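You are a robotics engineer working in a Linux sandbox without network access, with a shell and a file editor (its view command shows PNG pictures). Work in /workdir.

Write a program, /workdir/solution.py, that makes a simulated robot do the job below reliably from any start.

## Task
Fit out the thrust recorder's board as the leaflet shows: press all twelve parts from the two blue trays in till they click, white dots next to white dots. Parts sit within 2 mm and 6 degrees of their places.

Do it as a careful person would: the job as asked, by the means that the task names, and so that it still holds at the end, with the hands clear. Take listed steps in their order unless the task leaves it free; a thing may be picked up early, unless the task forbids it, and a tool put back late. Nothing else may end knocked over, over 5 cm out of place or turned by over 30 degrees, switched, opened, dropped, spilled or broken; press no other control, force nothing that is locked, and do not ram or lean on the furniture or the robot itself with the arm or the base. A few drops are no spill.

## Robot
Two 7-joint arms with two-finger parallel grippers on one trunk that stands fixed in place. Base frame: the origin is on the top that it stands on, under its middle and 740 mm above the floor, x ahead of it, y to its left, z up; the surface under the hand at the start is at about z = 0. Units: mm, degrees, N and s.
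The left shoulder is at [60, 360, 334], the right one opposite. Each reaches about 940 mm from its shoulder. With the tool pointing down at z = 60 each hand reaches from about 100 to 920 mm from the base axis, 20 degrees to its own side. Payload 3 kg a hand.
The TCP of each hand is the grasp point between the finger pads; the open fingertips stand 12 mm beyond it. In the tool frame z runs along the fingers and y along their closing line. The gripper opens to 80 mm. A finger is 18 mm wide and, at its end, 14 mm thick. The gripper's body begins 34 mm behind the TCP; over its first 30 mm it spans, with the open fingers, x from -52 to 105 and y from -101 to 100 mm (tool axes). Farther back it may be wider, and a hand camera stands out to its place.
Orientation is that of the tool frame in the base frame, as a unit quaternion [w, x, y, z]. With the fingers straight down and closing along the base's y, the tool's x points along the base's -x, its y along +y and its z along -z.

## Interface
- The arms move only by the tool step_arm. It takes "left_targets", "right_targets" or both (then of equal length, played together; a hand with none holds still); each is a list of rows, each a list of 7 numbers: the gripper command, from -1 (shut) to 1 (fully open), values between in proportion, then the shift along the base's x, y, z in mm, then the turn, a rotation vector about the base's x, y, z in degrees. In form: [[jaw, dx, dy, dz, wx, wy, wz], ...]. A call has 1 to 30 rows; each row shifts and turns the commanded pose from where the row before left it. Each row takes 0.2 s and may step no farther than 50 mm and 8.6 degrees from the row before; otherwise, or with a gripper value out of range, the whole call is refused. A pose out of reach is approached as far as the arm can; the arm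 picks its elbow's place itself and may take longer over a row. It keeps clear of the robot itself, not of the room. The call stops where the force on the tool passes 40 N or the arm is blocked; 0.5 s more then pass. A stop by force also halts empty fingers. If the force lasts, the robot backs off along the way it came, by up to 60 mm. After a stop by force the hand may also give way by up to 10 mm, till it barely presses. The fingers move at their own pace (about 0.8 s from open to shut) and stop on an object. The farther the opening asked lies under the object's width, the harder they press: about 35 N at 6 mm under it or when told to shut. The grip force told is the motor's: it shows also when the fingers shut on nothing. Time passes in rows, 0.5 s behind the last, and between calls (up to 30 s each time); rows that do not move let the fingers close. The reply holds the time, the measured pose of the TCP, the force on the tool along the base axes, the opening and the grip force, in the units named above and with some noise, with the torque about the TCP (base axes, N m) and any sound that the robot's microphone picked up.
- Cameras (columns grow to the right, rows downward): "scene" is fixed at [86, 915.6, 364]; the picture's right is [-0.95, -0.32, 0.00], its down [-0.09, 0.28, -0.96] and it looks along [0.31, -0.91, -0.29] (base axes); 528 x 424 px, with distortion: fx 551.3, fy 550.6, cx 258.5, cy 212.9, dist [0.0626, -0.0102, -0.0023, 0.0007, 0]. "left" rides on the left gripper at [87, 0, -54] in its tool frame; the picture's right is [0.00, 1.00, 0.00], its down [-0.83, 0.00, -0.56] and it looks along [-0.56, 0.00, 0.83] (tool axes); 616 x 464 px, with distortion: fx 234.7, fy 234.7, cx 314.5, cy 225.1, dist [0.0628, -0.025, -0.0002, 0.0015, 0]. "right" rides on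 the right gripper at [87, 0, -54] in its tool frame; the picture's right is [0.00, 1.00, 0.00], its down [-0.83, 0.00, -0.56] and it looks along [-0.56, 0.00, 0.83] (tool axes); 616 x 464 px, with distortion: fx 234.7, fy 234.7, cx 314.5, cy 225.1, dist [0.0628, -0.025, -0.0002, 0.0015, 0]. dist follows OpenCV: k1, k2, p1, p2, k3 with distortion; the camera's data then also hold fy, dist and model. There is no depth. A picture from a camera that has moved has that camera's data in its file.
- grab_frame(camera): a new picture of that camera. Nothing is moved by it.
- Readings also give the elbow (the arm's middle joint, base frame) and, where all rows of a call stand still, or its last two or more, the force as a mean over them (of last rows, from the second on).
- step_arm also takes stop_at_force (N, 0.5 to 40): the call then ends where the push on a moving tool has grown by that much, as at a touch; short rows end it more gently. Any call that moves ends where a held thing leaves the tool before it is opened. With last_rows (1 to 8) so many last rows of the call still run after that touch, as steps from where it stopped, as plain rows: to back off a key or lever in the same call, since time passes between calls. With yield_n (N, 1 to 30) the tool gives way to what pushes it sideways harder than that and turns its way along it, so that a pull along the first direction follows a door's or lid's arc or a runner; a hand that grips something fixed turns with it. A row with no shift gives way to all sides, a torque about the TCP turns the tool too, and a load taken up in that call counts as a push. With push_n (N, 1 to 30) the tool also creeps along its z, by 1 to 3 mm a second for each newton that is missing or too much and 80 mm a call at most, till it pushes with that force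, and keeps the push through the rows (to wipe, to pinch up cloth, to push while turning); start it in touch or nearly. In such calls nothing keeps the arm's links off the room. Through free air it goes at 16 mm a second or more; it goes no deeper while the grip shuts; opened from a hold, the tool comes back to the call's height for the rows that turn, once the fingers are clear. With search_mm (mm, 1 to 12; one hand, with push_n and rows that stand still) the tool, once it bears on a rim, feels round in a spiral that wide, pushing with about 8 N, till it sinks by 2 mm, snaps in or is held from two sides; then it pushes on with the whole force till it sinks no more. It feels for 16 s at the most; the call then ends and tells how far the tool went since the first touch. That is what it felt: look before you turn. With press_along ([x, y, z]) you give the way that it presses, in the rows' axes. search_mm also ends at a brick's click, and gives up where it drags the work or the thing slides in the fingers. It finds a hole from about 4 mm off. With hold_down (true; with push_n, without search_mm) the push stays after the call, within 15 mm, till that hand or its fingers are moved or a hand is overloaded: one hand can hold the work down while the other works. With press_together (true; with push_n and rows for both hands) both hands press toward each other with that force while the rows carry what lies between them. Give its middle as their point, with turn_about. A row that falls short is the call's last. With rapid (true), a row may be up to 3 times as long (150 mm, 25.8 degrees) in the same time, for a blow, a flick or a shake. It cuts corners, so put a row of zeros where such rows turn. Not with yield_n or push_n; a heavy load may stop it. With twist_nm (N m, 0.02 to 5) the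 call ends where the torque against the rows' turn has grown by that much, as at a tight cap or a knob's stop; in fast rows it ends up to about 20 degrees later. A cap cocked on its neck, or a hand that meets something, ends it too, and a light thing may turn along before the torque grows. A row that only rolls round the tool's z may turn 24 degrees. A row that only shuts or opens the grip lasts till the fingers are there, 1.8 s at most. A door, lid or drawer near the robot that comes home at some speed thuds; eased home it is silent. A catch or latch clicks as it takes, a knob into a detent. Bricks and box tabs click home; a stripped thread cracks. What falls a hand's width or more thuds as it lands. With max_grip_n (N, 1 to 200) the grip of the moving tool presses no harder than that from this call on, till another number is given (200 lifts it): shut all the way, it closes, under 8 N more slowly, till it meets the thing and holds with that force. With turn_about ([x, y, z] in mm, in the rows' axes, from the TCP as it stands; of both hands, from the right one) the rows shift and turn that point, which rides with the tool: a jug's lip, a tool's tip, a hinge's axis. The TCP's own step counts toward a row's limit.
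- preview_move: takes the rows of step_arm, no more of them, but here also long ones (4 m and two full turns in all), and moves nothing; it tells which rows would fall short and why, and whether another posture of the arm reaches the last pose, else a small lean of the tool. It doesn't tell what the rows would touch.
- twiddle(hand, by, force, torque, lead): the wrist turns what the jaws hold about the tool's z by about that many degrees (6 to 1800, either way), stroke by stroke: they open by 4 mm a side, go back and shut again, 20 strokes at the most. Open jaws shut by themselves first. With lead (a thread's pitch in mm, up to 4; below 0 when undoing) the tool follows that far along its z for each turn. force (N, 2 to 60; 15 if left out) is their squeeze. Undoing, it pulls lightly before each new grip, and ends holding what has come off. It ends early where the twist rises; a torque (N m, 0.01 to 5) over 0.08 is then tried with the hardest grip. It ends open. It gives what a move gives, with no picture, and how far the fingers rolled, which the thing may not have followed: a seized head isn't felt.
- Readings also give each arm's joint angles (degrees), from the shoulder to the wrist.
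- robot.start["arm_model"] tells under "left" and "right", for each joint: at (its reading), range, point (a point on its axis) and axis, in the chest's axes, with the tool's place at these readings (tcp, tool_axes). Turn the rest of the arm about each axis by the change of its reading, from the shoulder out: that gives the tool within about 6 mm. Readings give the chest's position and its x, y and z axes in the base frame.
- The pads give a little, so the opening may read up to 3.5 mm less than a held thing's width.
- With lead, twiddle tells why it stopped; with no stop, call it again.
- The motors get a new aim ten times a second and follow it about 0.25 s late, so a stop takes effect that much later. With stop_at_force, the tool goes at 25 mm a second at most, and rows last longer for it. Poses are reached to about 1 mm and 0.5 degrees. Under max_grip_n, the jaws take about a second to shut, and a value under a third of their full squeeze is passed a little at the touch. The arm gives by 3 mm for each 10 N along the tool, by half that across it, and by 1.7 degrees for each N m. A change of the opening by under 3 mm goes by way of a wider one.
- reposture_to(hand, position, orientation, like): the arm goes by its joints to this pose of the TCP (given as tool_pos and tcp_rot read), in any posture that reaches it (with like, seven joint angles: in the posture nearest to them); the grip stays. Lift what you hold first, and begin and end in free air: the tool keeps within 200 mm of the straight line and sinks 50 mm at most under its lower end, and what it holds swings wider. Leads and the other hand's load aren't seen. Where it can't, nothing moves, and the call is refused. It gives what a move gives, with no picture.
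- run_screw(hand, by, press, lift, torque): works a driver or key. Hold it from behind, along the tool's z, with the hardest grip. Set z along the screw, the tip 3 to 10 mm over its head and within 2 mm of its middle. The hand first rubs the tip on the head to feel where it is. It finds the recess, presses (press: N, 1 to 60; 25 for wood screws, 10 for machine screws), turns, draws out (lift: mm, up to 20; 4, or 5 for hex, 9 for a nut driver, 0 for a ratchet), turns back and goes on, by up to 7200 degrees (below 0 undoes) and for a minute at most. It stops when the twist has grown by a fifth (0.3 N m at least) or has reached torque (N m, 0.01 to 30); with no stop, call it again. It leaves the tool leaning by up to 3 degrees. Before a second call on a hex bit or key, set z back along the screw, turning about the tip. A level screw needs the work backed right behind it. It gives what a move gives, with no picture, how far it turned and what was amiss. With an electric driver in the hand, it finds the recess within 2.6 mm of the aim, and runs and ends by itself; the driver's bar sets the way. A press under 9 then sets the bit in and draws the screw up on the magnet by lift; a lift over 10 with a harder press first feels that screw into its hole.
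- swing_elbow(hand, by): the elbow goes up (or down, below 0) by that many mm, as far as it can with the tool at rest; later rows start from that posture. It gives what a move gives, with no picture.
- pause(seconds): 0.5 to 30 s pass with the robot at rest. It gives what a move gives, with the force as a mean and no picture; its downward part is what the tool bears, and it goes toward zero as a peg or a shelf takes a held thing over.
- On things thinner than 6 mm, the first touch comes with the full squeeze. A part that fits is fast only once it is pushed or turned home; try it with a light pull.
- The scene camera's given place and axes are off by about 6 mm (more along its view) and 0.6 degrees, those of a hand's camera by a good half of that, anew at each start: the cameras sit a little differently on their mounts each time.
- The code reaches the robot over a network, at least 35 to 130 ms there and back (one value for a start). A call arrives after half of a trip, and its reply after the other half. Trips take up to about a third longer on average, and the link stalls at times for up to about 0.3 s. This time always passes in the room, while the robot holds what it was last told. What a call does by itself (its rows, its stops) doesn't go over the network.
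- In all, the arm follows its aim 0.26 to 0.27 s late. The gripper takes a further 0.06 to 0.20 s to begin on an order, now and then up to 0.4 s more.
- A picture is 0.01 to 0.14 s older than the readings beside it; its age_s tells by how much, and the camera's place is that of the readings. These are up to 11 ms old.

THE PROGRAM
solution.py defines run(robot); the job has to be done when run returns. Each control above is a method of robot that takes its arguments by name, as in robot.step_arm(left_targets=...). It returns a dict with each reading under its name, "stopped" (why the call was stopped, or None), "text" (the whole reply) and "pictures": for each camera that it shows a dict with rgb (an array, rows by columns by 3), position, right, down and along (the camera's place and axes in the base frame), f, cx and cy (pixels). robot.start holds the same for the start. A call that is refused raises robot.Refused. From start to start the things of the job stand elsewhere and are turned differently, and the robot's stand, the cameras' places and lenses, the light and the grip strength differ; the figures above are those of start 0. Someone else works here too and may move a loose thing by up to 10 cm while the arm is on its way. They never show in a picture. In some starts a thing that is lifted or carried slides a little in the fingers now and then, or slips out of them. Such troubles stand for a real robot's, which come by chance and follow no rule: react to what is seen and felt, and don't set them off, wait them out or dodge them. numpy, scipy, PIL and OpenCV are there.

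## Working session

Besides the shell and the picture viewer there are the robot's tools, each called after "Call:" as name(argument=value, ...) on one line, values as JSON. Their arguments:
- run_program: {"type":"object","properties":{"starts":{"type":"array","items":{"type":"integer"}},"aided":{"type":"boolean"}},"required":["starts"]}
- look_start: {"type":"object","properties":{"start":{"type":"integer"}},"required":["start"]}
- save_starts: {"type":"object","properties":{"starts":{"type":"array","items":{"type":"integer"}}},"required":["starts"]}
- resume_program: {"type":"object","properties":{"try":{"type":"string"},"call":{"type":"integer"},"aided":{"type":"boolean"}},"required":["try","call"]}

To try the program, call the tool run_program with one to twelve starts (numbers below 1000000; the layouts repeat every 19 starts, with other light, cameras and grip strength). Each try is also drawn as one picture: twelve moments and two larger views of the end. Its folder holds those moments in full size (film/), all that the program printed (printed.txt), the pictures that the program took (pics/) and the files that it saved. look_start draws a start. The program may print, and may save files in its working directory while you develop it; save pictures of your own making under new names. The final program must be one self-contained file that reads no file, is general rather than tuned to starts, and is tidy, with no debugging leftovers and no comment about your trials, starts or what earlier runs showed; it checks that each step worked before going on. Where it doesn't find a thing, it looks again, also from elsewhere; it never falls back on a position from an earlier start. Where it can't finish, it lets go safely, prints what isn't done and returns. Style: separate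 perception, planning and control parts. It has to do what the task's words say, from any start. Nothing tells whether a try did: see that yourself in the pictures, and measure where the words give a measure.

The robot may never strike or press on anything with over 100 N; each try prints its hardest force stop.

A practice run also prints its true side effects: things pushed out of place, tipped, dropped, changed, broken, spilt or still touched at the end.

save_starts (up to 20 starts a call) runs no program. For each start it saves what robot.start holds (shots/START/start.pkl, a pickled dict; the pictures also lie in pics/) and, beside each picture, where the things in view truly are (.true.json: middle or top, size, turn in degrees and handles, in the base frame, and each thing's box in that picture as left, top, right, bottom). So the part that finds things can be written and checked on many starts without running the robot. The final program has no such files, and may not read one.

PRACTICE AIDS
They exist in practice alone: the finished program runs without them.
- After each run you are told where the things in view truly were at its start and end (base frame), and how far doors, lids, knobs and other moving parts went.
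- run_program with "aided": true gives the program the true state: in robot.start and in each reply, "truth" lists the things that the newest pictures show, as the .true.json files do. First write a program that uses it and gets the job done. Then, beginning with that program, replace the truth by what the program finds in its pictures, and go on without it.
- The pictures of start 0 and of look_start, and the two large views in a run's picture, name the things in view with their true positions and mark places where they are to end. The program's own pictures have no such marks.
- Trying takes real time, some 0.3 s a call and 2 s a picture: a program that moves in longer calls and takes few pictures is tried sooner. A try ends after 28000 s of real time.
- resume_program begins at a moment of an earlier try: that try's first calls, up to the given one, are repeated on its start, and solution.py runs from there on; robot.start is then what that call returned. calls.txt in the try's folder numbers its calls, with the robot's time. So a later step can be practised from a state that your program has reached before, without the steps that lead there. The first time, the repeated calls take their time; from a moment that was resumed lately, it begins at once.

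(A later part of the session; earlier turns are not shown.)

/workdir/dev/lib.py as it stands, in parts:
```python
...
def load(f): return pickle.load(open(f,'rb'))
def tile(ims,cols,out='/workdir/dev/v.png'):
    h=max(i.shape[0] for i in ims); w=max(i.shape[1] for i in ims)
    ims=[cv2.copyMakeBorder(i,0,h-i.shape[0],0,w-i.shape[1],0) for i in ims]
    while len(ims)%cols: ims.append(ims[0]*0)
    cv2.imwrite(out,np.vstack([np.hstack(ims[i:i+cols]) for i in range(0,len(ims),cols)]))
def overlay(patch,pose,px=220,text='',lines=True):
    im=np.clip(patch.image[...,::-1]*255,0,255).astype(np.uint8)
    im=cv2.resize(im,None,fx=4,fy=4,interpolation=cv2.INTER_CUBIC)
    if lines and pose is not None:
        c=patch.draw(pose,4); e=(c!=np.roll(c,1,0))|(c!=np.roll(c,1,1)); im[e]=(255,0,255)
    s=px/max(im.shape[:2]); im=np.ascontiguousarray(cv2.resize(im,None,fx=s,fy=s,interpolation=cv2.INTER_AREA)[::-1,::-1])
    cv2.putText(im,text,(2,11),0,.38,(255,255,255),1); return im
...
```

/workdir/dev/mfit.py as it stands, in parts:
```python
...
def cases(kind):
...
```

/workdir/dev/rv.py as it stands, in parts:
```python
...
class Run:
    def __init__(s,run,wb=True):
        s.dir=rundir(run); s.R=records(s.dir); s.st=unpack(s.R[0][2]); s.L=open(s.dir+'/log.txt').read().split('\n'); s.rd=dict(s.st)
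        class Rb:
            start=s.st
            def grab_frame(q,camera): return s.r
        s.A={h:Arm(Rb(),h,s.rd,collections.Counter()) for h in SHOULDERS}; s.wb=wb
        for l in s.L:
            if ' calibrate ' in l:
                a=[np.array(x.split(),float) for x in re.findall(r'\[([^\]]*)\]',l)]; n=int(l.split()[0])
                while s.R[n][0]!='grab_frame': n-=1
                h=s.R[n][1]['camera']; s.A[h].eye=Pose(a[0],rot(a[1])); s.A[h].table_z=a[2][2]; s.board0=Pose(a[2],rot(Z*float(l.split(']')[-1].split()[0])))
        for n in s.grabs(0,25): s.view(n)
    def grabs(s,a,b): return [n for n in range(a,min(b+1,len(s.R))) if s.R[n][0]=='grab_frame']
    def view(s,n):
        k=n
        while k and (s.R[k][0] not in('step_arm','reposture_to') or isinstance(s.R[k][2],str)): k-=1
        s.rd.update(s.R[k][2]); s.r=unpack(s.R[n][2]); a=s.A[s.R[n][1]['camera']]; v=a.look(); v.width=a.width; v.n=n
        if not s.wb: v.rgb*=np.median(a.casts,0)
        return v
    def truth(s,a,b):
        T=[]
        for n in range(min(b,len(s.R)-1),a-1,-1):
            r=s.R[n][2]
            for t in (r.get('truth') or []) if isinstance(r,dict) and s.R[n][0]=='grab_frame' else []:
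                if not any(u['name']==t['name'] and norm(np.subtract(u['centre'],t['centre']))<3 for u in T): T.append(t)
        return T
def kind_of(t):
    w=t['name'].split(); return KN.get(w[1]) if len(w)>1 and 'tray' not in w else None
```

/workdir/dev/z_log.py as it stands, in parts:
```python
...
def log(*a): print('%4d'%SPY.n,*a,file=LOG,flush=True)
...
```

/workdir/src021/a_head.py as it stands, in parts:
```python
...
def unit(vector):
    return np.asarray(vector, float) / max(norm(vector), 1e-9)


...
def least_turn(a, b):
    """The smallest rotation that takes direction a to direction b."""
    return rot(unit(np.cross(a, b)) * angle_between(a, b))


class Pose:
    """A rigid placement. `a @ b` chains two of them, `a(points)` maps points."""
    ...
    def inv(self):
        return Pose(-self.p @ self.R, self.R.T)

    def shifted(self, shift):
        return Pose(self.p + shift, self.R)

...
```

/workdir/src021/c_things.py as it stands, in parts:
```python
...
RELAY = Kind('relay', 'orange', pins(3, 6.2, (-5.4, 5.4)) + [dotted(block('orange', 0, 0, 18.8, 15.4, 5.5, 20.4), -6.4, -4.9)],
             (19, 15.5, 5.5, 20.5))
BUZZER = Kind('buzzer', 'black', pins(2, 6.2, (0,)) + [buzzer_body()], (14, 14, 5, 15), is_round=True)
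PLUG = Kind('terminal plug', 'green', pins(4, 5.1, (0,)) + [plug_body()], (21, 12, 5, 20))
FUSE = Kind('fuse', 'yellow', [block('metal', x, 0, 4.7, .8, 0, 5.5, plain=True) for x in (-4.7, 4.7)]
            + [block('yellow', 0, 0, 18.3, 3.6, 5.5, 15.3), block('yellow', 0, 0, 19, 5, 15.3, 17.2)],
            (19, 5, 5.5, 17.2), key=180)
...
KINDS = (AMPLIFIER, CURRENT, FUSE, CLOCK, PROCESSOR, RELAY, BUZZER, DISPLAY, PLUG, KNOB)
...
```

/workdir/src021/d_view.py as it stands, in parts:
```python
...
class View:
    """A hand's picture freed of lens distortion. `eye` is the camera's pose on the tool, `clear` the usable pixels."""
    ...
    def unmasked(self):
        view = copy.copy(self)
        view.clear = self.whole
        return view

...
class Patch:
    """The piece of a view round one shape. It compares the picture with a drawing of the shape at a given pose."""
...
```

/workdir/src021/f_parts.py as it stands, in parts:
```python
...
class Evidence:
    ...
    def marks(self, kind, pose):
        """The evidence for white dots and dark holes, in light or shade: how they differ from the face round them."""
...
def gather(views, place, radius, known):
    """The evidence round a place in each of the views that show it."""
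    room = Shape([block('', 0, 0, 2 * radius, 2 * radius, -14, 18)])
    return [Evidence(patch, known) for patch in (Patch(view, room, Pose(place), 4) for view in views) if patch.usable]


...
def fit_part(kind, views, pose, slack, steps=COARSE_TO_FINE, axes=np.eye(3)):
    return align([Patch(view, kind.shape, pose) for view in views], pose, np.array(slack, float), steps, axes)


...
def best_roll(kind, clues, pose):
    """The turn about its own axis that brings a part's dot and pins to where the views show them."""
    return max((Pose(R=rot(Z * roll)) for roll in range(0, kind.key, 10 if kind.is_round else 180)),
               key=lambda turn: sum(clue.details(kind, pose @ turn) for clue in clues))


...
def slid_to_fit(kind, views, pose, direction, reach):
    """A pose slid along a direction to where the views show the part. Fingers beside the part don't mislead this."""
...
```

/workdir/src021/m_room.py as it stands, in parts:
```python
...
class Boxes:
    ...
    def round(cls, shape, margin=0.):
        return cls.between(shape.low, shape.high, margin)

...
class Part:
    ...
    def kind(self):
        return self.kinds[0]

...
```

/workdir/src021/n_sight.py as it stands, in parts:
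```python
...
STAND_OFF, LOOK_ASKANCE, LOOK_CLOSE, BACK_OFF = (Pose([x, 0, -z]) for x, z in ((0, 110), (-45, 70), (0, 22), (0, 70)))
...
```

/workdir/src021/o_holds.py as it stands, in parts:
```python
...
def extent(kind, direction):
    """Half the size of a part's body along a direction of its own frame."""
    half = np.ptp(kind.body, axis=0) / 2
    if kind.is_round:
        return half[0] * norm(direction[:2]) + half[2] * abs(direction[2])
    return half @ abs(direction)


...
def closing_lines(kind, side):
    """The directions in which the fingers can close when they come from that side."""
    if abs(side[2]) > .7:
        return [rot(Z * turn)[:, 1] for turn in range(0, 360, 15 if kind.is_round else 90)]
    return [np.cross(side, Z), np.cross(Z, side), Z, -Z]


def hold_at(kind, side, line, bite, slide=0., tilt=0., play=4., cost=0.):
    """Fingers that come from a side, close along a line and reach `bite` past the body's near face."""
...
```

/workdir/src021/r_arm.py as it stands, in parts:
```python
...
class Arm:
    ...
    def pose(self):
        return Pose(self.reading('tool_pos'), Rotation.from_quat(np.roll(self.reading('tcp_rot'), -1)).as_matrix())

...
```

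```bash
cd /workdir; grep -h "fit_offered" runs/0{17,18,19,20,21}_*/log.txt | sed 's/  */ /g; s/\[ /[/g' | cut -c1-150 | head -70
```

```text
 806 fit_offered [0. 0.6 0.5 -1.9 0.8 1.7] facing 4 dot 455 TRUE d[-0.4 3. 1.6] dyaw -3 tilt 45 
 939 fit_offered [0.1 1.4 0.2 -0.4 1. 0. ] facing 0 dot 646 TRUE d[0. 0.5 0.3] dyaw 0 tilt 44 
1005 fit_offered [0.7 -1.5 -0.2 -0.7 -0.9 0.4] facing 0 dot 597 TRUE d[-0.4 0.6 0.7] dyaw 1 tilt 45 
 324 fit_offered [-0.2 -0.9 -0.5 -2.6 -0. -0.8] facing 0 dot 0 TRUE d[0.2 -0.1 0.6] dyaw -1 tilt 42 
1610 fit_offered [-0. 0.9 0.3 -0.9 0.8 0. ] facing 0 dot 602 TRUE d[0.6 2.2 0.9] dyaw -0 tilt 45 
1717 fit_offered [-0.2 0.3 -0.5 0.3 0.1 1.1] facing 0 dot 599 TRUE d[0.3 0.2 0.6] dyaw -35 tilt 91 
 318 fit_offered [0. 0.2 -0.5 2. 0.2 -0.5] facing 0 dot 0 TRUE d[0.3 0.1 0.6] dyaw -0 tilt 42 
 649 fit_offered [-0.1 -0.1 -0.2 -0.2 0. -0.3] facing 0 dot 670 TRUE d[0.5 -1. 0.2] dyaw -0 tilt 45 
 730 fit_offered [-0. -0.6 0.2 0.7 0.2 -0.7] facing 0 dot 2464 TRUE d[-0.1 -0.6 1.1] dyaw -1 tilt 45 
1101 fit_offered [-0.1 -0.2 -0.1 0.1 0.3 -0.6] facing 0 dot 2299 TRUE d[0.8 -0.9 0.6] dyaw -1 tilt 45 
1216 fit_offered [0. -0.4 -0.1 0.3 0.5 -0.7] facing 0 dot 1955 TRUE d[0.5 -0. 0.9] dyaw -2 tilt 45 
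 452 fit_offered [-0.4 0. -0.5 2.2 0.1 0.2] facing 0 dot 0 TRUE d[-0.4 -0.3 -0.1] dyaw -1 tilt 42 
 708 fit_offered [0.1 -0.1 -0.2 0.2 0.7 -0.1] facing 0 dot 2162 TRUE d[-0.7 0.5 1.2] dyaw 1 tilt 45 
 627 fit_offered [0.1 0.3 -0.2 -0.2 2.5 -4. ] facing -1 dot 808 TRUE d[-0.3 -0.9 1.1] dyaw -1 tilt 45 
 745 fit_offered [0.3 0.2 0.4 -0.8 0.4 -0.2] facing 0 dot 2208 TRUE d[-0.2 0.8 0. ] dyaw 0 tilt 45 
 929 fit_offered [-0.2 -0.9 -0.1 0.2 0.3 -1.7] facing 0 dot 2635 TRUE d[-0.3 -1. 0.5] dyaw -2 tilt 45 
1062 fit_offered [-0.1 -0.1 -0.4 -0.5 0.4 -1.5] facing 0 dot 2275 TRUE d[-0.1 -0.4 0.9] dyaw -3 tilt 45 
 758 fit_offered [-1.1 -0.1 -0.8 1.4 0.1 -0.1] facing 0 dot 858 TRUE d[-0.7 0.2 -0.1] dyaw -0 tilt 89 
1062 fit_offered [-0.3 -0.9 0.1 0.3 0.3 1. ] facing 0 dot 583 TRUE d[0. -1.5 1. ] dyaw 1 tilt 46 
 267 fit_offered [0.1 -1. -0.3 -2.5 0. 0.1] facing 0 dot 0 TRUE d[-0.1 -0.1 0.4] dyaw 0 tilt 42 
 713 fit_offered [0.4 0.2 -0.2 -0.8 0.3 0.1] facing 0 dot 2152 TRUE d[0.4 1.9 0.4] dyaw 1 tilt 45 
 782 fit_offered [0. -0.8 0.1 0. 0.5 -1.2] facing 0 dot 2297 TRUE d[0.2 -1. 0.6] dyaw -1 tilt 45 
1004 fit_offered [-0.2 -1.5 -0.3 -1. -1.5 -1.6] facing 1 dot 791 TRUE d[-0.2 0.5 0.3] dyaw 2 tilt 46 
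1140 fit_offered [0. -0.5 -0.2 -0.5 0.7 -0.3] facing 0 dot 622 TRUE d[-0.3 0.6 0.8] dyaw 1 tilt 45 
1219 fit_offered [0.1 0. 0.1 -0.9 0.1 0.1] facing 0 dot 617 TRUE d[0.1 0.4 0.5] dyaw -0 tilt 45 
 334 fit_offered [0. 0.8 -0.4 2.4 0.3 -0.3] facing 0 dot 0 TRUE d[-0.3 0.3 0.2] dyaw -0 tilt 43 
1399 fit_offered [1.6 -13. -3.5 6.7 0.1 0.2] facing 0 dot -100 TRUE d[0.6 -6.7 8.5] dyaw 2 tilt 48 
1495 fit_offered [0.1 0. -0. -0.6 0.7 0.6] facing 0 dot 662 TRUE d[0.3 0.8 0.5] dyaw 1 tilt 45 
1569 fit_offered [0. -0.1 -0. -0. 0.5 -0.7] facing 0 dot 2555 TRUE d[0.5 -0.7 0.2] dyaw -1 tilt 45 
 569 fit_offered [-0.2 0. -0.7 2. 0.5 -0.1] facing 0 dot 0 TRUE d[-0.4 0.4 0.8] dyaw -179 tilt 42 
 978 fit_offered [-0.5 -0.7 -1.4 -3.6 -1.9 -4.2] facing -70 dot 6 TRUE d[-0.7 -4.9 -0. ] dyaw 177 tilt 87 
1088 fit_offered [-0.2 1.3 0. -0.3 1. 0.2] facing 1 dot 734 TRUE d[-0. 2.3 0.9] dyaw 2 tilt 45 
1442 fit_offered [-0.1 -0.2 -0.2 0.4 0.3 -0.3] facing 0 dot 2641 TRUE d[0.2 -1.3 1. ] dyaw -1 tilt 45 
1521 fit_offered [0.3 2.3 0.4 -0.7 0.7 0.6] facing 0 dot 631 TRUE d[-0.2 2.7 1.6] dyaw 1 tilt 45 
 458 fit_offered [-0.1 1. -0.5 2.1 -0.4 -0.7] facing 0 dot 0 TRUE d[-0.1 0.5 0.1] dyaw -1 tilt 43 
1095 fit_offered [0.3 1.2 0.1 0.3 0.5 -0.2] facing 0 dot 582 TRUE d[0.4 2.2 1.2] dyaw 1 tilt 45 
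1173 fit_offered [0. 0.6 -0. 0.4 0.7 -0.2] facing 0 dot 613 TRUE d[0.3 1.7 0.9] dyaw 1 tilt 45 
 774 fit_offered [0.1 -1.8 0.3 0.5 0.6 -0.8] facing 0 dot 538 TRUE d[0.1 -1.1 1.6] dyaw -2 tilt 45 
 883 fit_offered [0.3 0.6 -0.1 -0.6 0.9 -0.5] facing 0 dot 1938 TRUE d[0.2 2. 1.1] dyaw 1 tilt 45 
 418 fit_offered [0.1 -0.8 -0.4 -2.7 0.7 -0.7] facing 0 dot 0 TRUE d[-0.1 -0.1 0.3] dyaw -2 tilt 42 
 873 fit_offered [0.1 -0.4 0.1 0.5 0.8 -0. ] facing 0 dot 539 TRUE d[-0.2 -1. 0.6] dyaw -1 tilt 45 
 994 fit_offered [0. 0.5 -0.2 0.4 0.4 1. ] facing 0 dot 2383 TRUE d[0.1 1.3 0.3] dyaw 2 tilt 45 
 318 fit_offered [-0.1 0.4 -0.4 2.6 0.2 0.3] facing 0 dot 0 TRUE d[0.2 -0.1 0.1] dyaw 0 tilt 42 
 387 fit_offered [0.2 0.6 -0.4 2.2 -0.5 0.2] facing 0 dot 0 TRUE d[0. -0.3 0.5] dyaw -1 tilt 42 
 926 fit_offered [-0.4 1.3 0.6 -1. 8.3 3.1] facing 18 dot 534 TRUE d[0.4 2.5 1.8] dyaw -17 tilt 45 
1145 fit_offered [0.3 -0. 0.1 0.7 0.5 -0.8] facing 0 dot 490 TRUE d[-0.1 -0.7 0.8] dyaw -1 tilt 45 
1245 fit_offered [0.1 1.7 0.2 0.1 0.4 1.2] facing 0 dot 629 TRUE d[0.1 1.6 0.7] dyaw 2 tilt 45 
 693 fit_offered [0.2 2.7 0.2 0.8 0.4 0.4] facing 0 dot 475 TRUE d[0.4 3.3 1.2] dyaw 1 tilt 45 
 947 fit_offered [0.1 0.2 -0.1 0.6 0.2 0.2] facing 0 dot 544 TRUE d[0.4 1.1 0.6] dyaw 1 tilt 45 
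1023 fit_offered [-0. 0. -0. -0.4 0.5 -0.2] facing 0 dot 577 TRUE d[-0.5 1.4 1.1] dyaw -0 tilt 46 
 854 fit_offered [0.2 -0.1 0. -0.2 0.1 0.2] facing 0 dot 2449 TRUE d[0. 0.4 0.7] dyaw -0 tilt 45 
 522 fit_offered [0.7 -0.1 -0. 1.4 -0.5 -0.5] facing 180 dot 291 TRUE d[-0.7 -0.2 -0.1] dyaw -179 tilt 90 
1164 fit_offered [-0.1 -0. -0.1 0.1 -0.2 0.2] facing 0 dot 653 TRUE d[-0.3 -1. 1.2] dyaw 0 tilt 45 
1271 fit_offered [-0. -0.1 -0.3 -0.1 0.3 0.6] facing 0 dot 2233 TRUE d[-0.1 0.7 0.4] dyaw 1 tilt 45 
1378 fit_offered [-0. -0.5 0.3 0.4 0.2 0.6] facing 0 dot 624 TRUE d[-0.3 -0.7 1.1] dyaw 0 tilt 45 
 319 fit_offered [0. 1. -0.3 2.3 0.2 -0. ] facing 0 dot 0 TRUE d[-0. -0.2 0.5] dyaw -0 tilt 42 
 316 fit_offered [-0.1 -0.7 -0.4 -2.2 -0.2 -0.2] facing 0 dot 0 TRUE d[-0.3 0.2 0.1] dyaw -0 tilt 42 
 313 fit_offered [-0.3 -1.4 -0.4 -2.7 0.5 0.4] facing 0 dot 0 TRUE d[0.2 0.3 0.6] dyaw -180 tilt 42 
 308 fit_offered [-0.1 -1.2 -0.4 -1.7 0.9 0.5] facing 0 dot 0 TRUE d[-0. -0. 0.] dyaw 180 tilt 43 
 782 fit_offered [-0.4 -0.8 -0.2 -1.1 0.7 -0. ] facing 0 dot 777 TRUE d[0.4 0.8 0.6] dyaw -0 tilt 46 
 337 fit_offered [0.1 1.5 -0.2 2.7 0. -0.4] facing 0 dot 0 TRUE d[0.3 0.8 0.6] dyaw -1 tilt 42 
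 348 fit_offered [-0.1 1.1 -0.2 1.9 0.3 0.2] facing 0 dot 0 TRUE d[-0. -0.4 0.5] dyaw 0 tilt 42 
 167 fit_offered [-0.5 -0.4 0.2 -0.7 -0.6 -0.3] facing 0 dot 0 TRUE d[-0.1 0. -0. ] dyaw -180 tilt 43 
 366 fit_offered [-0.1 -1.4 -0.1 -0.9 0.6 0.2] facing 0 dot 731 TRUE d[0.4 0.2 0.8] dyaw 1 tilt 46 
 442 fit_offered [0.2 1.9 0.3 -0.3 1. 0.2] facing 0 dot 744 TRUE d[0.2 1.5 0.8] dyaw 1 tilt 45 
 192 fit_offered [0.6 4.3 0.4 1.9 -0. 1.9] facing 0 dot 547 TRUE d[0.3 3.3 0.4] dyaw 2 tilt 45 
 414 fit_offered [0.2 1.7 -0.6 2.5 0.6 0.9] facing 0 dot 548 TRUE d[0.2 2.3 1.1] dyaw 2 tilt 45 
 405 fit_offered [-0.5 4. 1.2 -1.9 1.9 -1.9] facing 6 dot 690 TRUE d[-0.3 4.6 1.4] dyaw -5 tilt 45 
```

```bash
cd /workdir; python3 - <<'E'
import glob,re
for f in sorted(glob.glob('runs/0[12]*/log.txt')):
    if int(f[5:8])<17: continue
    L=[re.sub(r'\s+',' ',l).replace('[ ','[').strip() for l in open(f)]
    lab=''
    for i,l in enumerate(L):
        if '=====' in l: lab=l.split()[2]
        if 'hand_over' in l: ho=l
        if ' pick ' in l: pk=l.split()[2]
        if 'fit_offered' in l and lab in('BUZZER','RELAY'):
            nxt=[x for x in L[i+1:i+12] if 'fit_grip' in x or 'SETBACK' in x][:1]
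            print(f[5:17],lab[:3],pk[0],l.split('fit_offered')[0],l.split('fit_offered')[1].split(']')[0][:18],'T',l.split('TRUE d')[-1].split(']')[0],'|',re.sub(r'marks.*TRUE','T',nxt[0])[:90] if nxt else '')
E
```

```text
017_start39/ BUZ r 806   [0. 0.6 0.5 -1.9  T [-0.4 3. 1.6 | 821 fit_grip [3.1 0.1 0. 0. 0.1 -0.2] T d[3.7 0.1 -2.8] dyaw -1 tilt 2
017_start52/ BUZ l 627   [0.1 0.3 -0.2 -0. T [-0.3 -0.9 1.1 | 641 fit_grip [1.7 0.2 0. -0. 0.2 0.6] T d[2.1 0.2 -1.4] dyaw -3 tilt 0
019_start58/ BUZ r 1004   [-0.2 -1.5 -0.3 - T [-0.2 0.5 0.3 | 1022 fit_grip [0. -0.1 0. -0. -0. -1.1] T d[-0. -0.4 -0.8] dyaw 4 tilt 1
019_start60/ BUZ r 978   [-0.5 -0.7 -1.4 - T [-0.7 -4.9 -0.  | 978 !!! SETBACK in hand_over the buzzer does not show its dot to the left hand
019_start60/ BUZ r 1088   [-0.2 1.3 0. -0.3 T [-0. 2.3 0.9 | 1106 fit_grip [2. -0.2 0. 0. 0.2 0.1] T d[2.3 -0.1 -2.3] dyaw 3 tilt 1
019_start68/ BUZ r 926   [-0.4 1.3 0.6 -1. T [0.4 2.5 1.8 | 944 fit_grip [3.2 0. 0. 0.1 0. -1.7] T d[3. 0.3 -3.4] dyaw -8 tilt 2
021_start96/ BUZ r 405   [-0.5 4. 1.2 -1.9 T [-0.3 4.6 1.4 | 415 !!! SETBACK in grip the left hand did not get a proper hold of the buzzer
```

```bash
cd /workdir/dev; export OMP_NUM_THREADS=1; cat > ho_make.py <<'E'
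from rv import *
import lib
KL={'BUZZER':BUZZER,'RELAY':RELAY,'MOTOR':PLUG,'POWER':PLUG,'FUSE':FUSE}
os.makedirs('ho',exist_ok=True)
for f in sorted(glob.glob('/workdir/runs/0[12]*/log.txt')):
    d=os.path.dirname(f); name=os.path.basename(d)
    if int(name[:3])<17: continue
    L=[re.sub(r'\s+',' ',l).replace('[ ','[').strip() for l in open(f)]; cases=[]; lab=''
    for l in L:
        if '=====' in l: lab=l.split()[2]
        if 'fit_offered' in l and lab in KL and 'TRUE' in l: cases.append((lab,l))
    if not cases: continue
    try: r=Run(d)
    except Exception as e: print(name,'fail',e); continue
    for lab,l in cases:
        n=int(l.split()[0]); g=r.grabs(n-30,n)[-3:]; V=[r.view(k) for k in g]; kind=KL[lab]
        if V[0].hand==V[1].hand: print('odd',name,n); continue
        a=[np.array(x.split(),float) for x in re.findall(r'\[([^\]]*)\]',l)]
        T=[t for t in r.truth(g[0],n) if kind_of(t) is kind and t['centre'][2]>100]
        if not T: print('no truth',name,n); continue
        c=np.array(T[0]['centre']); prior=c+a[1]-a[0][:3]
        tool=V[2].tool@LOOK_CLOSE.inv(); w=V[0].width
        lines=[Y] if kind.is_round else [l_ for l_ in closing_lines(kind,Z) if abs(2*extent(kind,l_)-1-w)<2.2]
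        best=None
        for line in lines:
            R=tool.R@hold_at(kind,Z,line,4).tool.R.T; p=Pose(c-R@kind.shape.middle,R)
            s=sum(k.marks(kind,p) for k in gather([v.unmasked() for v in V[1:]],c,kind.radius+3,()))
            if best is None or s>best[0]: best=(s,R)
        if best is None: print('no line',name,n,w); continue
        R=best[1]
        for v in V: v.rgb=v.rgb.astype(np.float16); v.clear=v.whole
        pickle.dump(dict(kind=kind.name,V=[{k:(x.p,x.R) if isinstance(x,Pose) else x for k,x in v.__dict__.items()} for v in V],prior=(prior-R@kind.shape.middle,R),true=c,yaw=T[0]['yaw'],tilt=T[0]['tilt']),open(f'ho/{name}_{n}.pkl','wb'))
        print(name,n,lab,V[0].hand,'%.0f'%best[0],flush=True)
E
timeout 550 python3 ho_make.py 2>&1 | tail -70 | awk '{printf "%s; ", $0}'; du -sh ho
```

```text
odd 017_start39 806; odd 017_start39 939; odd 017_start39 1005; odd 017_start40 324; odd 017_start40 1610; odd 017_start40 1717; odd 017_start46 318; odd 017_start46 649; odd 017_start46 730; odd 017_start47 1101; odd 017_start47 1216; odd 017_start49 452; odd 017_start51 708; odd 017_start52 627; odd 017_start52 745; odd 017_start52 929; odd 017_start54 1062; odd 017_start56 1062; 019_start57 267 FUSE left 0; 019_start57 713 MOTOR right 1953; 019_start57 782 POWER left 2162; 019_start58 1004 BUZZER right -195; 019_start58 1140 MOTOR right 416; 019_start58 1219 POWER right 563; 019_start59 334 FUSE right 0; 019_start59 1399 MOTOR right 490; 019_start59 1495 MOTOR right 530; 019_start59 1569 POWER left 2166; 019_start60 569 FUSE right 0; 019_start60 978 BUZZER right -243; 019_start60 1088 BUZZER right -70; 019_start60 1442 MOTOR left 2065; 019_start60 1521 POWER right 397; 019_start62 458 FUSE right 0; 019_start62 1095 MOTOR right 353; 019_start62 1173 POWER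 right 426; 019_start64 774 MOTOR left 340; 019_start64 883 POWER right 1944; 019_start65 418 FUSE left 0; 019_start65 873 MOTOR left 532; 019_start65 994 POWER right 2270; 019_start66 318 FUSE right 0; 019_start68 387 FUSE right 0; 019_start68 926 BUZZER right -4; 019_start68 1145 MOTOR left 418; 019_start68 1245 POWER right 505; 019_start70 693 MOTOR right 390; 019_start70 947 MOTOR right 382; 019_start70 1023 POWER right 385; 019_start74 854 MOTOR right 2393; 019_start75 1164 MOTOR left 332; 019_start75 1271 POWER right 2416; 019_start75 1378 POWER left 328; 020_start78 319 FUSE right 0; 020_start79 316 FUSE left 0; 020_start85 313 FUSE left 0; 020_start86 308 FUSE left 0; 020_start86 782 MOTOR right 593; 020_start87 337 FUSE right 0; 020_start91 348 FUSE right 0; 021_start105 167 FUSE left 0; 021_start105 366 MOTOR right 434; 021_start105 442 POWER right 472; 021_start108 192 MOTOR right 591; 021_start108 414 POWER right 459; 021_start96 405 BUZZER right -119; 275M	ho
```

```bash
cd /workdir/dev; export OMP_NUM_THREADS=1; cat > ho_lib.py <<'E'
from lib import *
def cases(kinds=None):
    for f in sorted(glob.glob('/workdir/dev/ho/*.pkl')):
        if 'start60_978' in f or 'start59_1399' in f: continue
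        d=load(f); kind=[k for k in KINDS if k.name==d['kind']][0]
        if kinds and kind not in kinds: continue
        V=[]
        for x in d['V']:
            v=View.__new__(View); v.__dict__.update({k:Pose(*a) if k in('tool','camera') else a for k,a in x.items()}); v.rgb=v.rgb.astype(np.float32); V.append(v)
        yield os.path.basename(f)[:-4],kind,V,Pose(*d['prior']),d['true']
def err(kind,pose,true,V): return (pose(kind.shape.middle)-true-.6*Z)@V[2].tool.R
E
cat > ho_1.py <<'E'
from ho_lib import *
S=(1.,1.,0.,0.,0.,0.)
def cur(kind,V,p):
    p=slid_to_fit(kind,V[1:],p,unit(p(kind.shape.middle)-V[0].camera.p),6); return fit_part(kind,V,p,[2,2,2,1.5,1.5,1.5],S)
def noslide(kind,V,p): return fit_part(kind,V,p,[2,2,2,1.5,1.5,1.5],S)
def taker(kind,V,p): return fit_part(kind,V[1:],p,[2,2,2,1.5,1.5,1.5],S)
def tight(kind,V,p): return fit_part(kind,V,p,[.5,.5,.5,1.5,1.5,1.5],S)
E=collections.defaultdict(list)
for name,kind,V,p,true in cases():
    if kind is BUZZER:
        p=p@best_roll(kind,gather(V[1:],true,kind.radius+3,()),p)
    row=[err(kind,q,true,V)[[0,2]] for q in [p]+[f(kind,V,p) for f in(cur,noslide,taker,tight)]]
    down=[v.tool.R[2,0]<0 for v in V[:2]]
    E[kind.name,*down].append(row)
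    if kind is not FUSE: print(name[4:],kind.name[:4],V[0].hand[0],np.array(down)*1,*[r.round(1) for r in row])
for k,v in E.items(): print(k,len(v),'rms',*np.sqrt((np.array(v)**2).mean(0)).round(1),'mean',*np.mean(v,0).round(1))
E
time python3 ho_1.py | sed 's/  */ /g; s/\[ /[/g'
```

```text
start57_713 term r [1 1] [1.2 -1.2] [1.5 -1.3] [1.5 -1.2] [1.5 -0.7] [1.5 -1.2]
start57_782 term l [1 1] [0.2 -0.1] [0.7 -0.7] [0.7 -0.7] [0.8 -0.6] [0.6 -0.4]
start58_1004 buzz r [1 1] [1.4 -1.4] [0.6 -0.1] [0.6 -0. ] [0.3 0.7] [0.8 -0.6]
start58_1140 term r [1 1] [0.5 -1.1] [0.2 -0.5] [0.2 -0.5] [0.3 -0.4] [0.3 -0.7]
start58_1219 term r [1 0] [-0.4 -0.1] [-0.3 -0.2] [-0.3 -0.2] [-0.6 0.2] [-0.3 -0.2]
start59_1495 term r [1 1] [0.6 -0.5] [0.6 -0.5] [0.6 -0.5] [0.6 -0.3] [0.6 -0.5]
start59_1569 term l [1 1] [0.7 -0.1] [0.8 -0.2] [0.8 -0.2] [0.8 -0.2] [0.7 -0.2]
start60_1088 buzz r [1 1] [0.5 -0.9] [1.5 -2.1] [1.5 -2.1] [1.8 -1.4] [1. -1.4]
start60_1442 term l [1 1] [0.3 -1.2] [0.6 -1.2] [0.6 -1.2] [0.7 -1.2] [0.6 -1.2]
start60_1521 term r [1 1] [-0.1 -0.7] [1.2 -2.6] [1.2 -2.5] [1.4 -2.5] [0.7 -1.8]
start62_1095 term r [1 1] [0.4 -1.1] [1.2 -2. ] [1.2 -2. ] [1.4 -2. ] [0.9 -1.5]
start62_1173 term r [1 1] [0.6 -1. ] [1. -1.5] [1. -1.5] [1. -1.4] [0.8 -1.2]
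start64_774 term l [1 1] [-1. -0.] [0.1 -1.4] [0.1 -1.4] [0.1 -1.1] [-0.3 -0.8]
start64_883 term r [1 1] [0.6 -1.4] [1.1 -1.8] [1.1 -1.9] [1.1 -1.3] [1. -1.6]
start65_873 term l [1 1] [0.5 -0.4] [0.7 -0.7] [0.7 -0.7] [0.7 -0.7] [0.7 -0.6]
start65_994 term r [1 1] [0.6 -0.5] [1.1 -0.7] [1.1 -0.7] [1.2 -0.4] [1.1 -0.6]
start68_1145 term l [1 1] [0.4 -0.6] [0.4 -0.7] [0.6 -1. ] [0.6 -1. ] [0.5 -0.8]
start68_1245 term r [1 1] [-0. 0.1] [1.1 -1.2] [1. -1.2] [1. -0.6] [0.7 -0.5]
start68_926 buzz r [1 1] [0.4 -1.3] [0.7 -2.1] [0.7 -2.1] [0.6 -2.2] [0.5 -1.8]
start70_1023 term r [1 1] [0.6 -1.4] [0.6 -1.3] [0.7 -1.3] [0.6 -1.1] [0.7 -1.3]
start70_693 term r [1 1] [0.1 -0.7] [1.9 -2.7] [1.9 -2.7] [1.9 -2.4] [0.7 -1.2]
start70_947 term r [1 1] [0.6 -0.7] [0.8 -0.8] [0.8 -0.8] [0.9 -0.8] [0.8 -0.7]
start74_854 term r [1 0] [-0.3 -0.4] [-0.2 -0.4] [-0.2 -0.4] [-0. -0.7] [-0.2 -0.4]
start75_1164 term l [1 1] [0.2 -1.2] [0.3 -1.2] [0.3 -1.2] [0.3 -1.1] [0.3 -1.1]
start75_1271 term r [1 1] [0.5 -0.6] [0.6 -0.3] [0.6 -0.3] [0.6 0.2] [0.6 -0.4]
start75_1378 term l [1 1] [-0. -0.3] [0.1 -0.8] [0.1 -0.8] [0.1 -0.9] [0. -0.7]
start86_782 term r [1 1] [1. -1.3] [0.5 -0.5] [0.5 -0.6] [0.6 -0.4] [0.7 -0.9]
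start105_366 term r [1 1] [0.9 -1.3] [0.1 -0.3] [0.1 -0.3] [0.1 -0.4] [0.3 -0.7]
start105_442 term r [1 1] [-0.2 0.4] [0.9 -1.2] [0.8 -1.1] [0.9 -1.1] [0.6 -0.7]
start108_192 term r [1 1] [-0.3 1.1] [2.5 -2.2] [2.4 -2.1] [2.5 -2.1] [0.8 -0.1]
start108_414 term r [1 1] [-0.4 -1.2] [1. -1.6] [1. -1.6] [1.8 -1.6] [0.6 -1.1]
start96_405 buzz r [1 1] [0.7 -0.1] [2.6 -3.8] [2.6 -3.8] [2. -0.8] [1.3 -1. ]
('fuse', np.True_, np.True_) 14 rms [0.7 0.7] [0.4 0.4] [0.3 0.4] [0.4 0.5] [0.3 0.6] mean [-0.6 0.5] [0.2 0.2] [0.2 0.2] [0.3 0.4] [-0. 0.5]
('terminal plug', np.True_, np.True_) 26 rms [0.6 0.9] [1. 1.3] [1. 1.3] [1.1 1.2] [0.7 1. ] mean [0.3 -0.6] [0.8 -1.2] [0.8 -1.2] [0.9 -1. ] [0.6 -0.9]
('buzzer', np.True_, np.True_) 4 rms [0.9 1.1] [1.6 2.4] [1.6 2.4] [1.4 1.4] [1. 1.3] mean [0.8 -0.9] [1.4 -2. ] [1.3 -2. ] [1.2 -0.9] [0.9 -1.2]
('terminal plug', np.True_, np.False_) 2 rms [0.4 0.3] [0.2 0.3] [0.2 0.3] [0.4 0.5] [0.2 0.3] mean [-0.4 -0.3] [-0.2 -0.3] [-0.2 -0.3] [-0.3 -0.2] [-0.2 -0.3]
real	0m26.829s
user	0m26.548s
sys	0m0.232s
```

```bash
cd /workdir/dev; export OMP_NUM_THREADS=1; cat > ho_2.py <<'E'
from ho_lib import *
S=(1.,1.,0.,0.,0.,0.)
def sl(kind,V,p,W): return slid_to_fit(kind,W,p,unit(p(kind.shape.middle)-V[0].camera.p),6)
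def a(kind,V,p): return fit_part(kind,V,sl(kind,V,p,V[1:]),[2,2,2,1.5,1.5,1.5],S)
def b(kind,V,p): return sl(kind,V,p,V[1:])
def c(kind,V,p): return fit_part(kind,V,sl(kind,V,p,V[1:]),[.5,.5,.5,1.5,1.5,1.5],S)
def d(kind,V,p): return fit_part(kind,V,sl(kind,V,p,V[1:2]),[.5,.5,.5,1.5,1.5,1.5],S)
def e(kind,V,p): return fit_part(kind,V[:2],sl(kind,V,p,V[1:2]),[2,2,2,1.5,1.5,1.5],S)
E=collections.defaultdict(list)
for name,kind,V,p0,true in cases((PLUG,BUZZER)):
    if kind is BUZZER: p0=p0@best_roll(kind,gather(V[1:],true,kind.radius+3,()),p0)
    for off in(0,3,-3):
        p=p0.shifted(off*unit(true-V[0].camera.p))
        row=[err(kind,q,true,V)[[0,2]] for q in [p]+[f(kind,V,p) for f in(a,b,c,d,e)]]
        E[kind.name,off].append(row)
        if kind is BUZZER: print(name,off,*[r.round(1) for r in row])
for k,v in E.items(): print(k,len(v),'rms',*np.sqrt((np.array(v)**2).mean(0)).round(1),'max',*abs(np.array(v)).max(0).round(1))
E
time python3 ho_2.py | sed 's/  */ /g; s/\[ /[/g'
cat > ho_v.py <<'E'
from ho_lib import *
ims=[]
for name,kind,V,p,true in cases((PLUG,BUZZER)):
    if not any(k in name for k in('96_405','108_192','70_693','60_1088')): continue
    if kind is BUZZER: p=p@best_roll(kind,gather(V[1:],true,kind.radius+3,()),p)
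    t=p.shifted(true+.6*Z-p(kind.shape.middle))
    for v in V: ims.append(overlay(Patch(v,kind.shape,t,10),t,250,name[4:],lines=False))
    for v in V: ims.append(overlay(Patch(v,kind.shape,t,10),t,250,''))
tile(ims,6)
E
python3 ho_v.py
```

```text
019_start58_1004 0 [1.4 -1.4] [0.6 -0.1] [0.6 -0.1] [0.7 -0.1] [0.6 0.1] [0.7 -0.4]
019_start58_1004 3 [3. -4.] [0.7 -0.1] [0.6 -0.1] [0.7 -0.1] [0.5 0.1] [0.6 -0.4]
019_start58_1004 -3 [-0.2 1.1] [0.7 -0.1] [0.6 -0.1] [0.7 -0.1] [0.5 0.1] [0.9 -0.8]
019_start60_1088 0 [0.5 -0.9] [1.5 -2.1] [0.5 -0.9] [1. -1.4] [1.4 -1.8] [2.5 -4.1]
019_start60_1088 3 [2.1 -3.5] [1.5 -2. ] [0.5 -0.9] [1. -1.4] [1.9 -2.6] [2.6 -4.3]
019_start60_1088 -3 [-1.1 1.6] [1.5 -2. ] [0.5 -0.9] [1. -1.4] [1.5 -2.1] [2.5 -4.2]
019_start68_926 0 [0.4 -1.3] [0.7 -2.1] [0.4 -1.3] [0.5 -1.8] [0.5 -1.8] [0.5 -1.6]
019_start68_926 3 [1.9 -3.9] [0.6 -2.1] [0.4 -1.3] [0.5 -1.8] [0.5 -1.8] [0.5 -1.6]
019_start68_926 -3 [-1.1 1.3] [0.7 -2.2] [0.4 -1.3] [0.5 -1.8] [0.5 -1.8] [0.4 -1.6]
021_start96_405 0 [0.7 -0.1] [2.6 -3.8] [1. -0.6] [1.5 -1.3] [1.5 -1.3] [2.2 -2.9]
021_start96_405 3 [2.3 -2.7] [2.6 -3.8] [1. -0.6] [1.5 -1.3] [1.5 -1.3] [2.2 -2.9]
021_start96_405 -3 [-0.9 2.4] [2.6 -3.9] [1. -0.6] [1.5 -1.3] [1.5 -1.3] [2.2 -2.9]
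('terminal plug', 0) 28 rms [0.6 0.9] [1. 1.3] [0.6 0.9] [0.8 1.1] [0.9 1.3] [1.3 2.2] max [1.2 1.4] [2.5 2.7] [1.7 2. ] [1.7 2.3] [1.7 2.9] [2.8 5.3]
('terminal plug', 3) 28 rms [2. 3.2] [1. 1.3] [0.7 1.2] [0.9 1.2] [1. 1.4] [1.6 2.6] max [2.8 3.9] [2.5 2.7] [1.7 3.3] [1.7 2.5] [1.8 2.9] [5.3 9.2]
('terminal plug', -3) 28 rms [1.4 2. ] [1.4 1.7] [0.8 1. ] [1.1 1.3] [0.9 1.3] [1.3 2.2] max [2.6 3.6] [5.6 6.2] [3.2 2.9] [4.5 4.7] [1.8 2.9] [2.8 5.3]
('buzzer', 0) 4 rms [0.9 1.1] [1.6 2.4] [0.7 0.8] [1. 1.3] [1.1 1.4] [1.7 2.6] max [1.4 1.4] [2.6 3.8] [1. 1.3] [1.5 1.8] [1.5 1.8] [2.5 4.1]
('buzzer', 3) 4 rms [2.4 3.5] [1.6 2.4] [0.7 0.8] [1. 1.3] [1.2 1.7] [1.7 2.7] max [3. 4.] [2.6 3.8] [1. 1.3] [1.5 1.8] [1.9 2.6] [2.6 4.3]
('buzzer', -3) 4 rms [0.9 1.7] [1.6 2.4] [0.7 0.9] [1. 1.3] [1.1 1.5] [1.8 2.7] max [1.1 2.4] [2.6 3.9] [1. 1.3] [1.5 1.8] [1.5 2.1] [2.5 4.2]
real	1m53.733s
user	1m53.291s
sys	0m0.211s
```

View /workdir/dev/v.png

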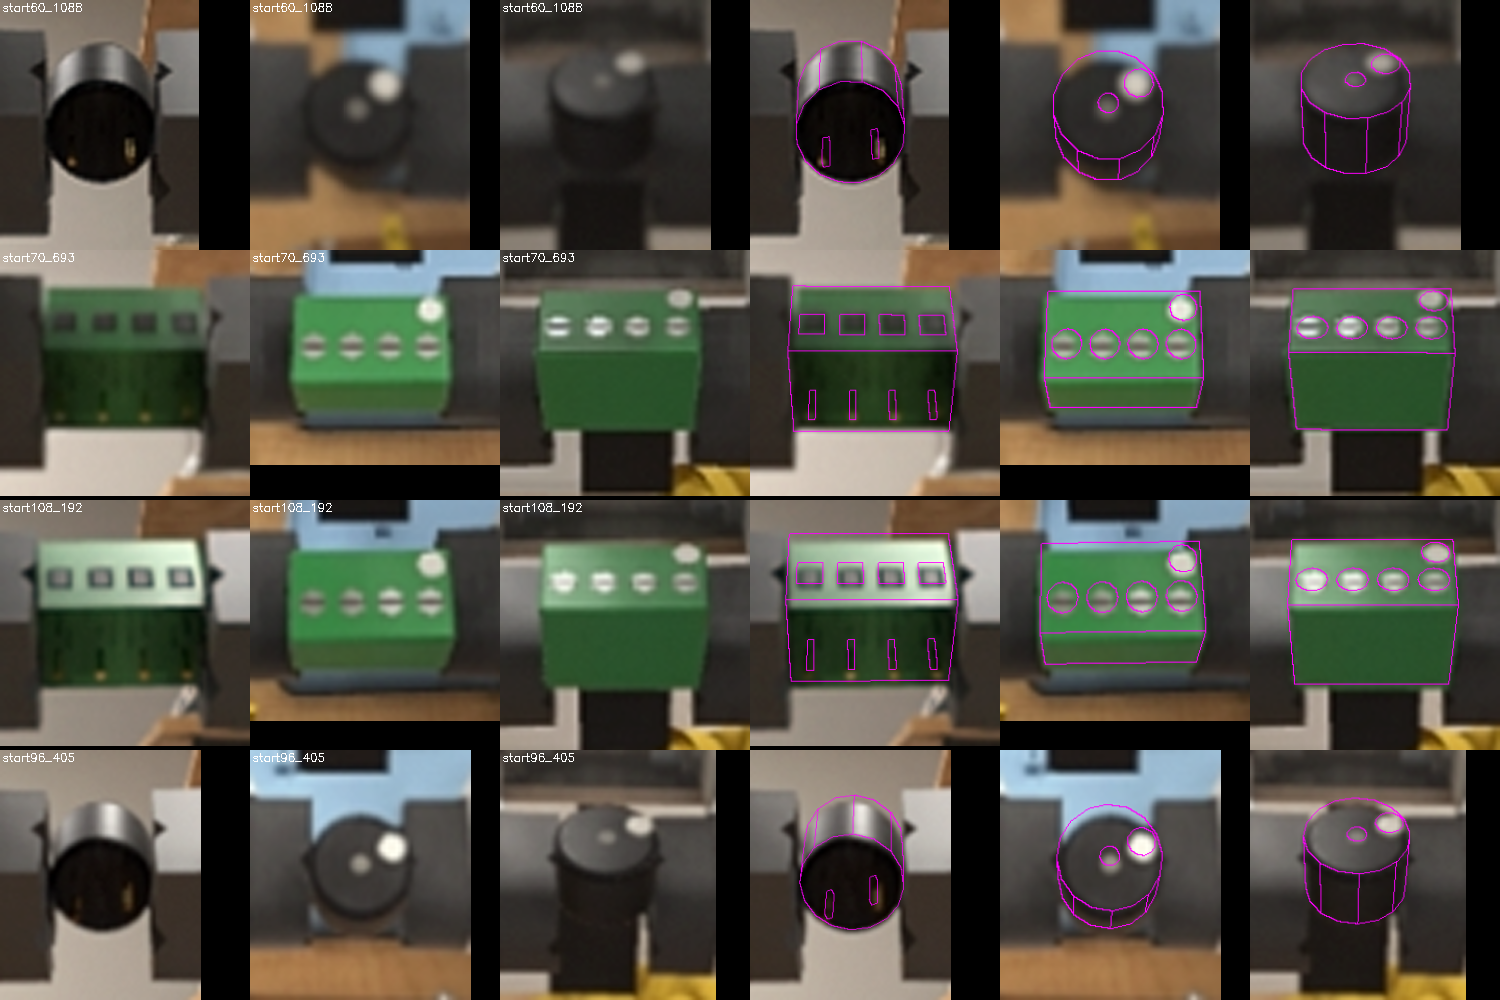

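```bash
cd /workdir/dev; export OMP_NUM_THREADS=1; cat > ho_3.py <<'E'
from ho_lib import *
S=(1.,1.,0.,0.,0.,0.)
E=collections.defaultdict(list)
for name,kind,V,p0,true in cases():
    if kind is BUZZER: p0=p0@best_roll(kind,gather(V[1:],true,kind.radius+3,()),p0)
    for off in(0,3,-3):
        ray=unit(true-V[0].camera.p); p=p0.shifted(off*ray); s=slid_to_fit(kind,V[1:],p,ray,6); ax=least_turn(Z,ray)
        Q=[s,fit_part(kind,V,s,[2,2,.2,1.5,1.5,1.5],S,ax),fit_part(kind,V[1:],s,[2,2,.2,1.5,1.5,1.5],S,ax),fit_part(kind,V[1:],s,[1,1,.4,1.5,1.5,1.5],S,ax)]
        E[kind.name,off].append([err(kind,q,true,V)[[0,2]] for q in Q])
for k,v in E.items(): print(k,len(v),'rms',*np.sqrt((np.array(v)**2).mean(0)).round(1),'max',*abs(np.array(v)).max(0).round(1))
E
time python3 ho_3.py | sed 's/  */ /g; s/\[ /[/g'
```

```text
('fuse', 0) 14 rms [0.5 0.7] [0.4 0.6] [0.5 0.7] [0.5 0.6] max [0.8 1.3] [1.2 1.2] [1.5 1.3] [1.3 1.1]
('fuse', 3) 14 rms [0.6 0.8] [0.6 0.5] [0.7 0.5] [0.6 0.4] max [1.7 1.7] [1.4 1. ] [1.7 0.9] [1.5 0.9]
('fuse', -3) 14 rms [0.6 1.1] [0.5 0.9] [0.6 1. ] [0.5 0.7] max [1.2 2.5] [1.2 2.1] [1.5 2.1] [1.3 1.5]
('terminal plug', 0) 28 rms [0.6 1. ] [0.7 0.9] [0.8 0.8] [0.9 0.9] max [1.7 2. ] [1.9 2.1] [2. 2.] [1.8 2.3]
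('terminal plug', 3) 28 rms [0.7 1.2] [0.8 1.1] [0.9 1. ] [1. 1.] max [1.7 3.3] [1.9 2.5] [2.1 2.4] [2. 2.5]
('terminal plug', -3) 28 rms [0.7 0.9] [0.9 1. ] [1. 0.9] [1.1 1.1] max [3.2 2.9] [3.5 3.5] [3.9 3.4] [4.6 4.3]
('buzzer', 0) 4 rms [0.7 0.8] [0.8 1. ] [1. 0.8] [1.1 1. ] max [1. 1.3] [1.1 1.5] [1.5 1.5] [1.6 1.7]
('buzzer', 3) 4 rms [0.7 1. ] [0.8 1.1] [1.1 0.9] [1.2 1.1] max [1. 1.3] [1.1 1.5] [1.5 1.5] [1.6 1.7]
('buzzer', -3) 4 rms [0.7 0.8] [0.8 1. ] [1. 0.8] [1.1 1. ] max [1. 1.3] [1.1 1.5] [1.5 1.5] [1.6 1.7]
real	1m0.814s
user	1m0.524s
sys	0m0.244s
```

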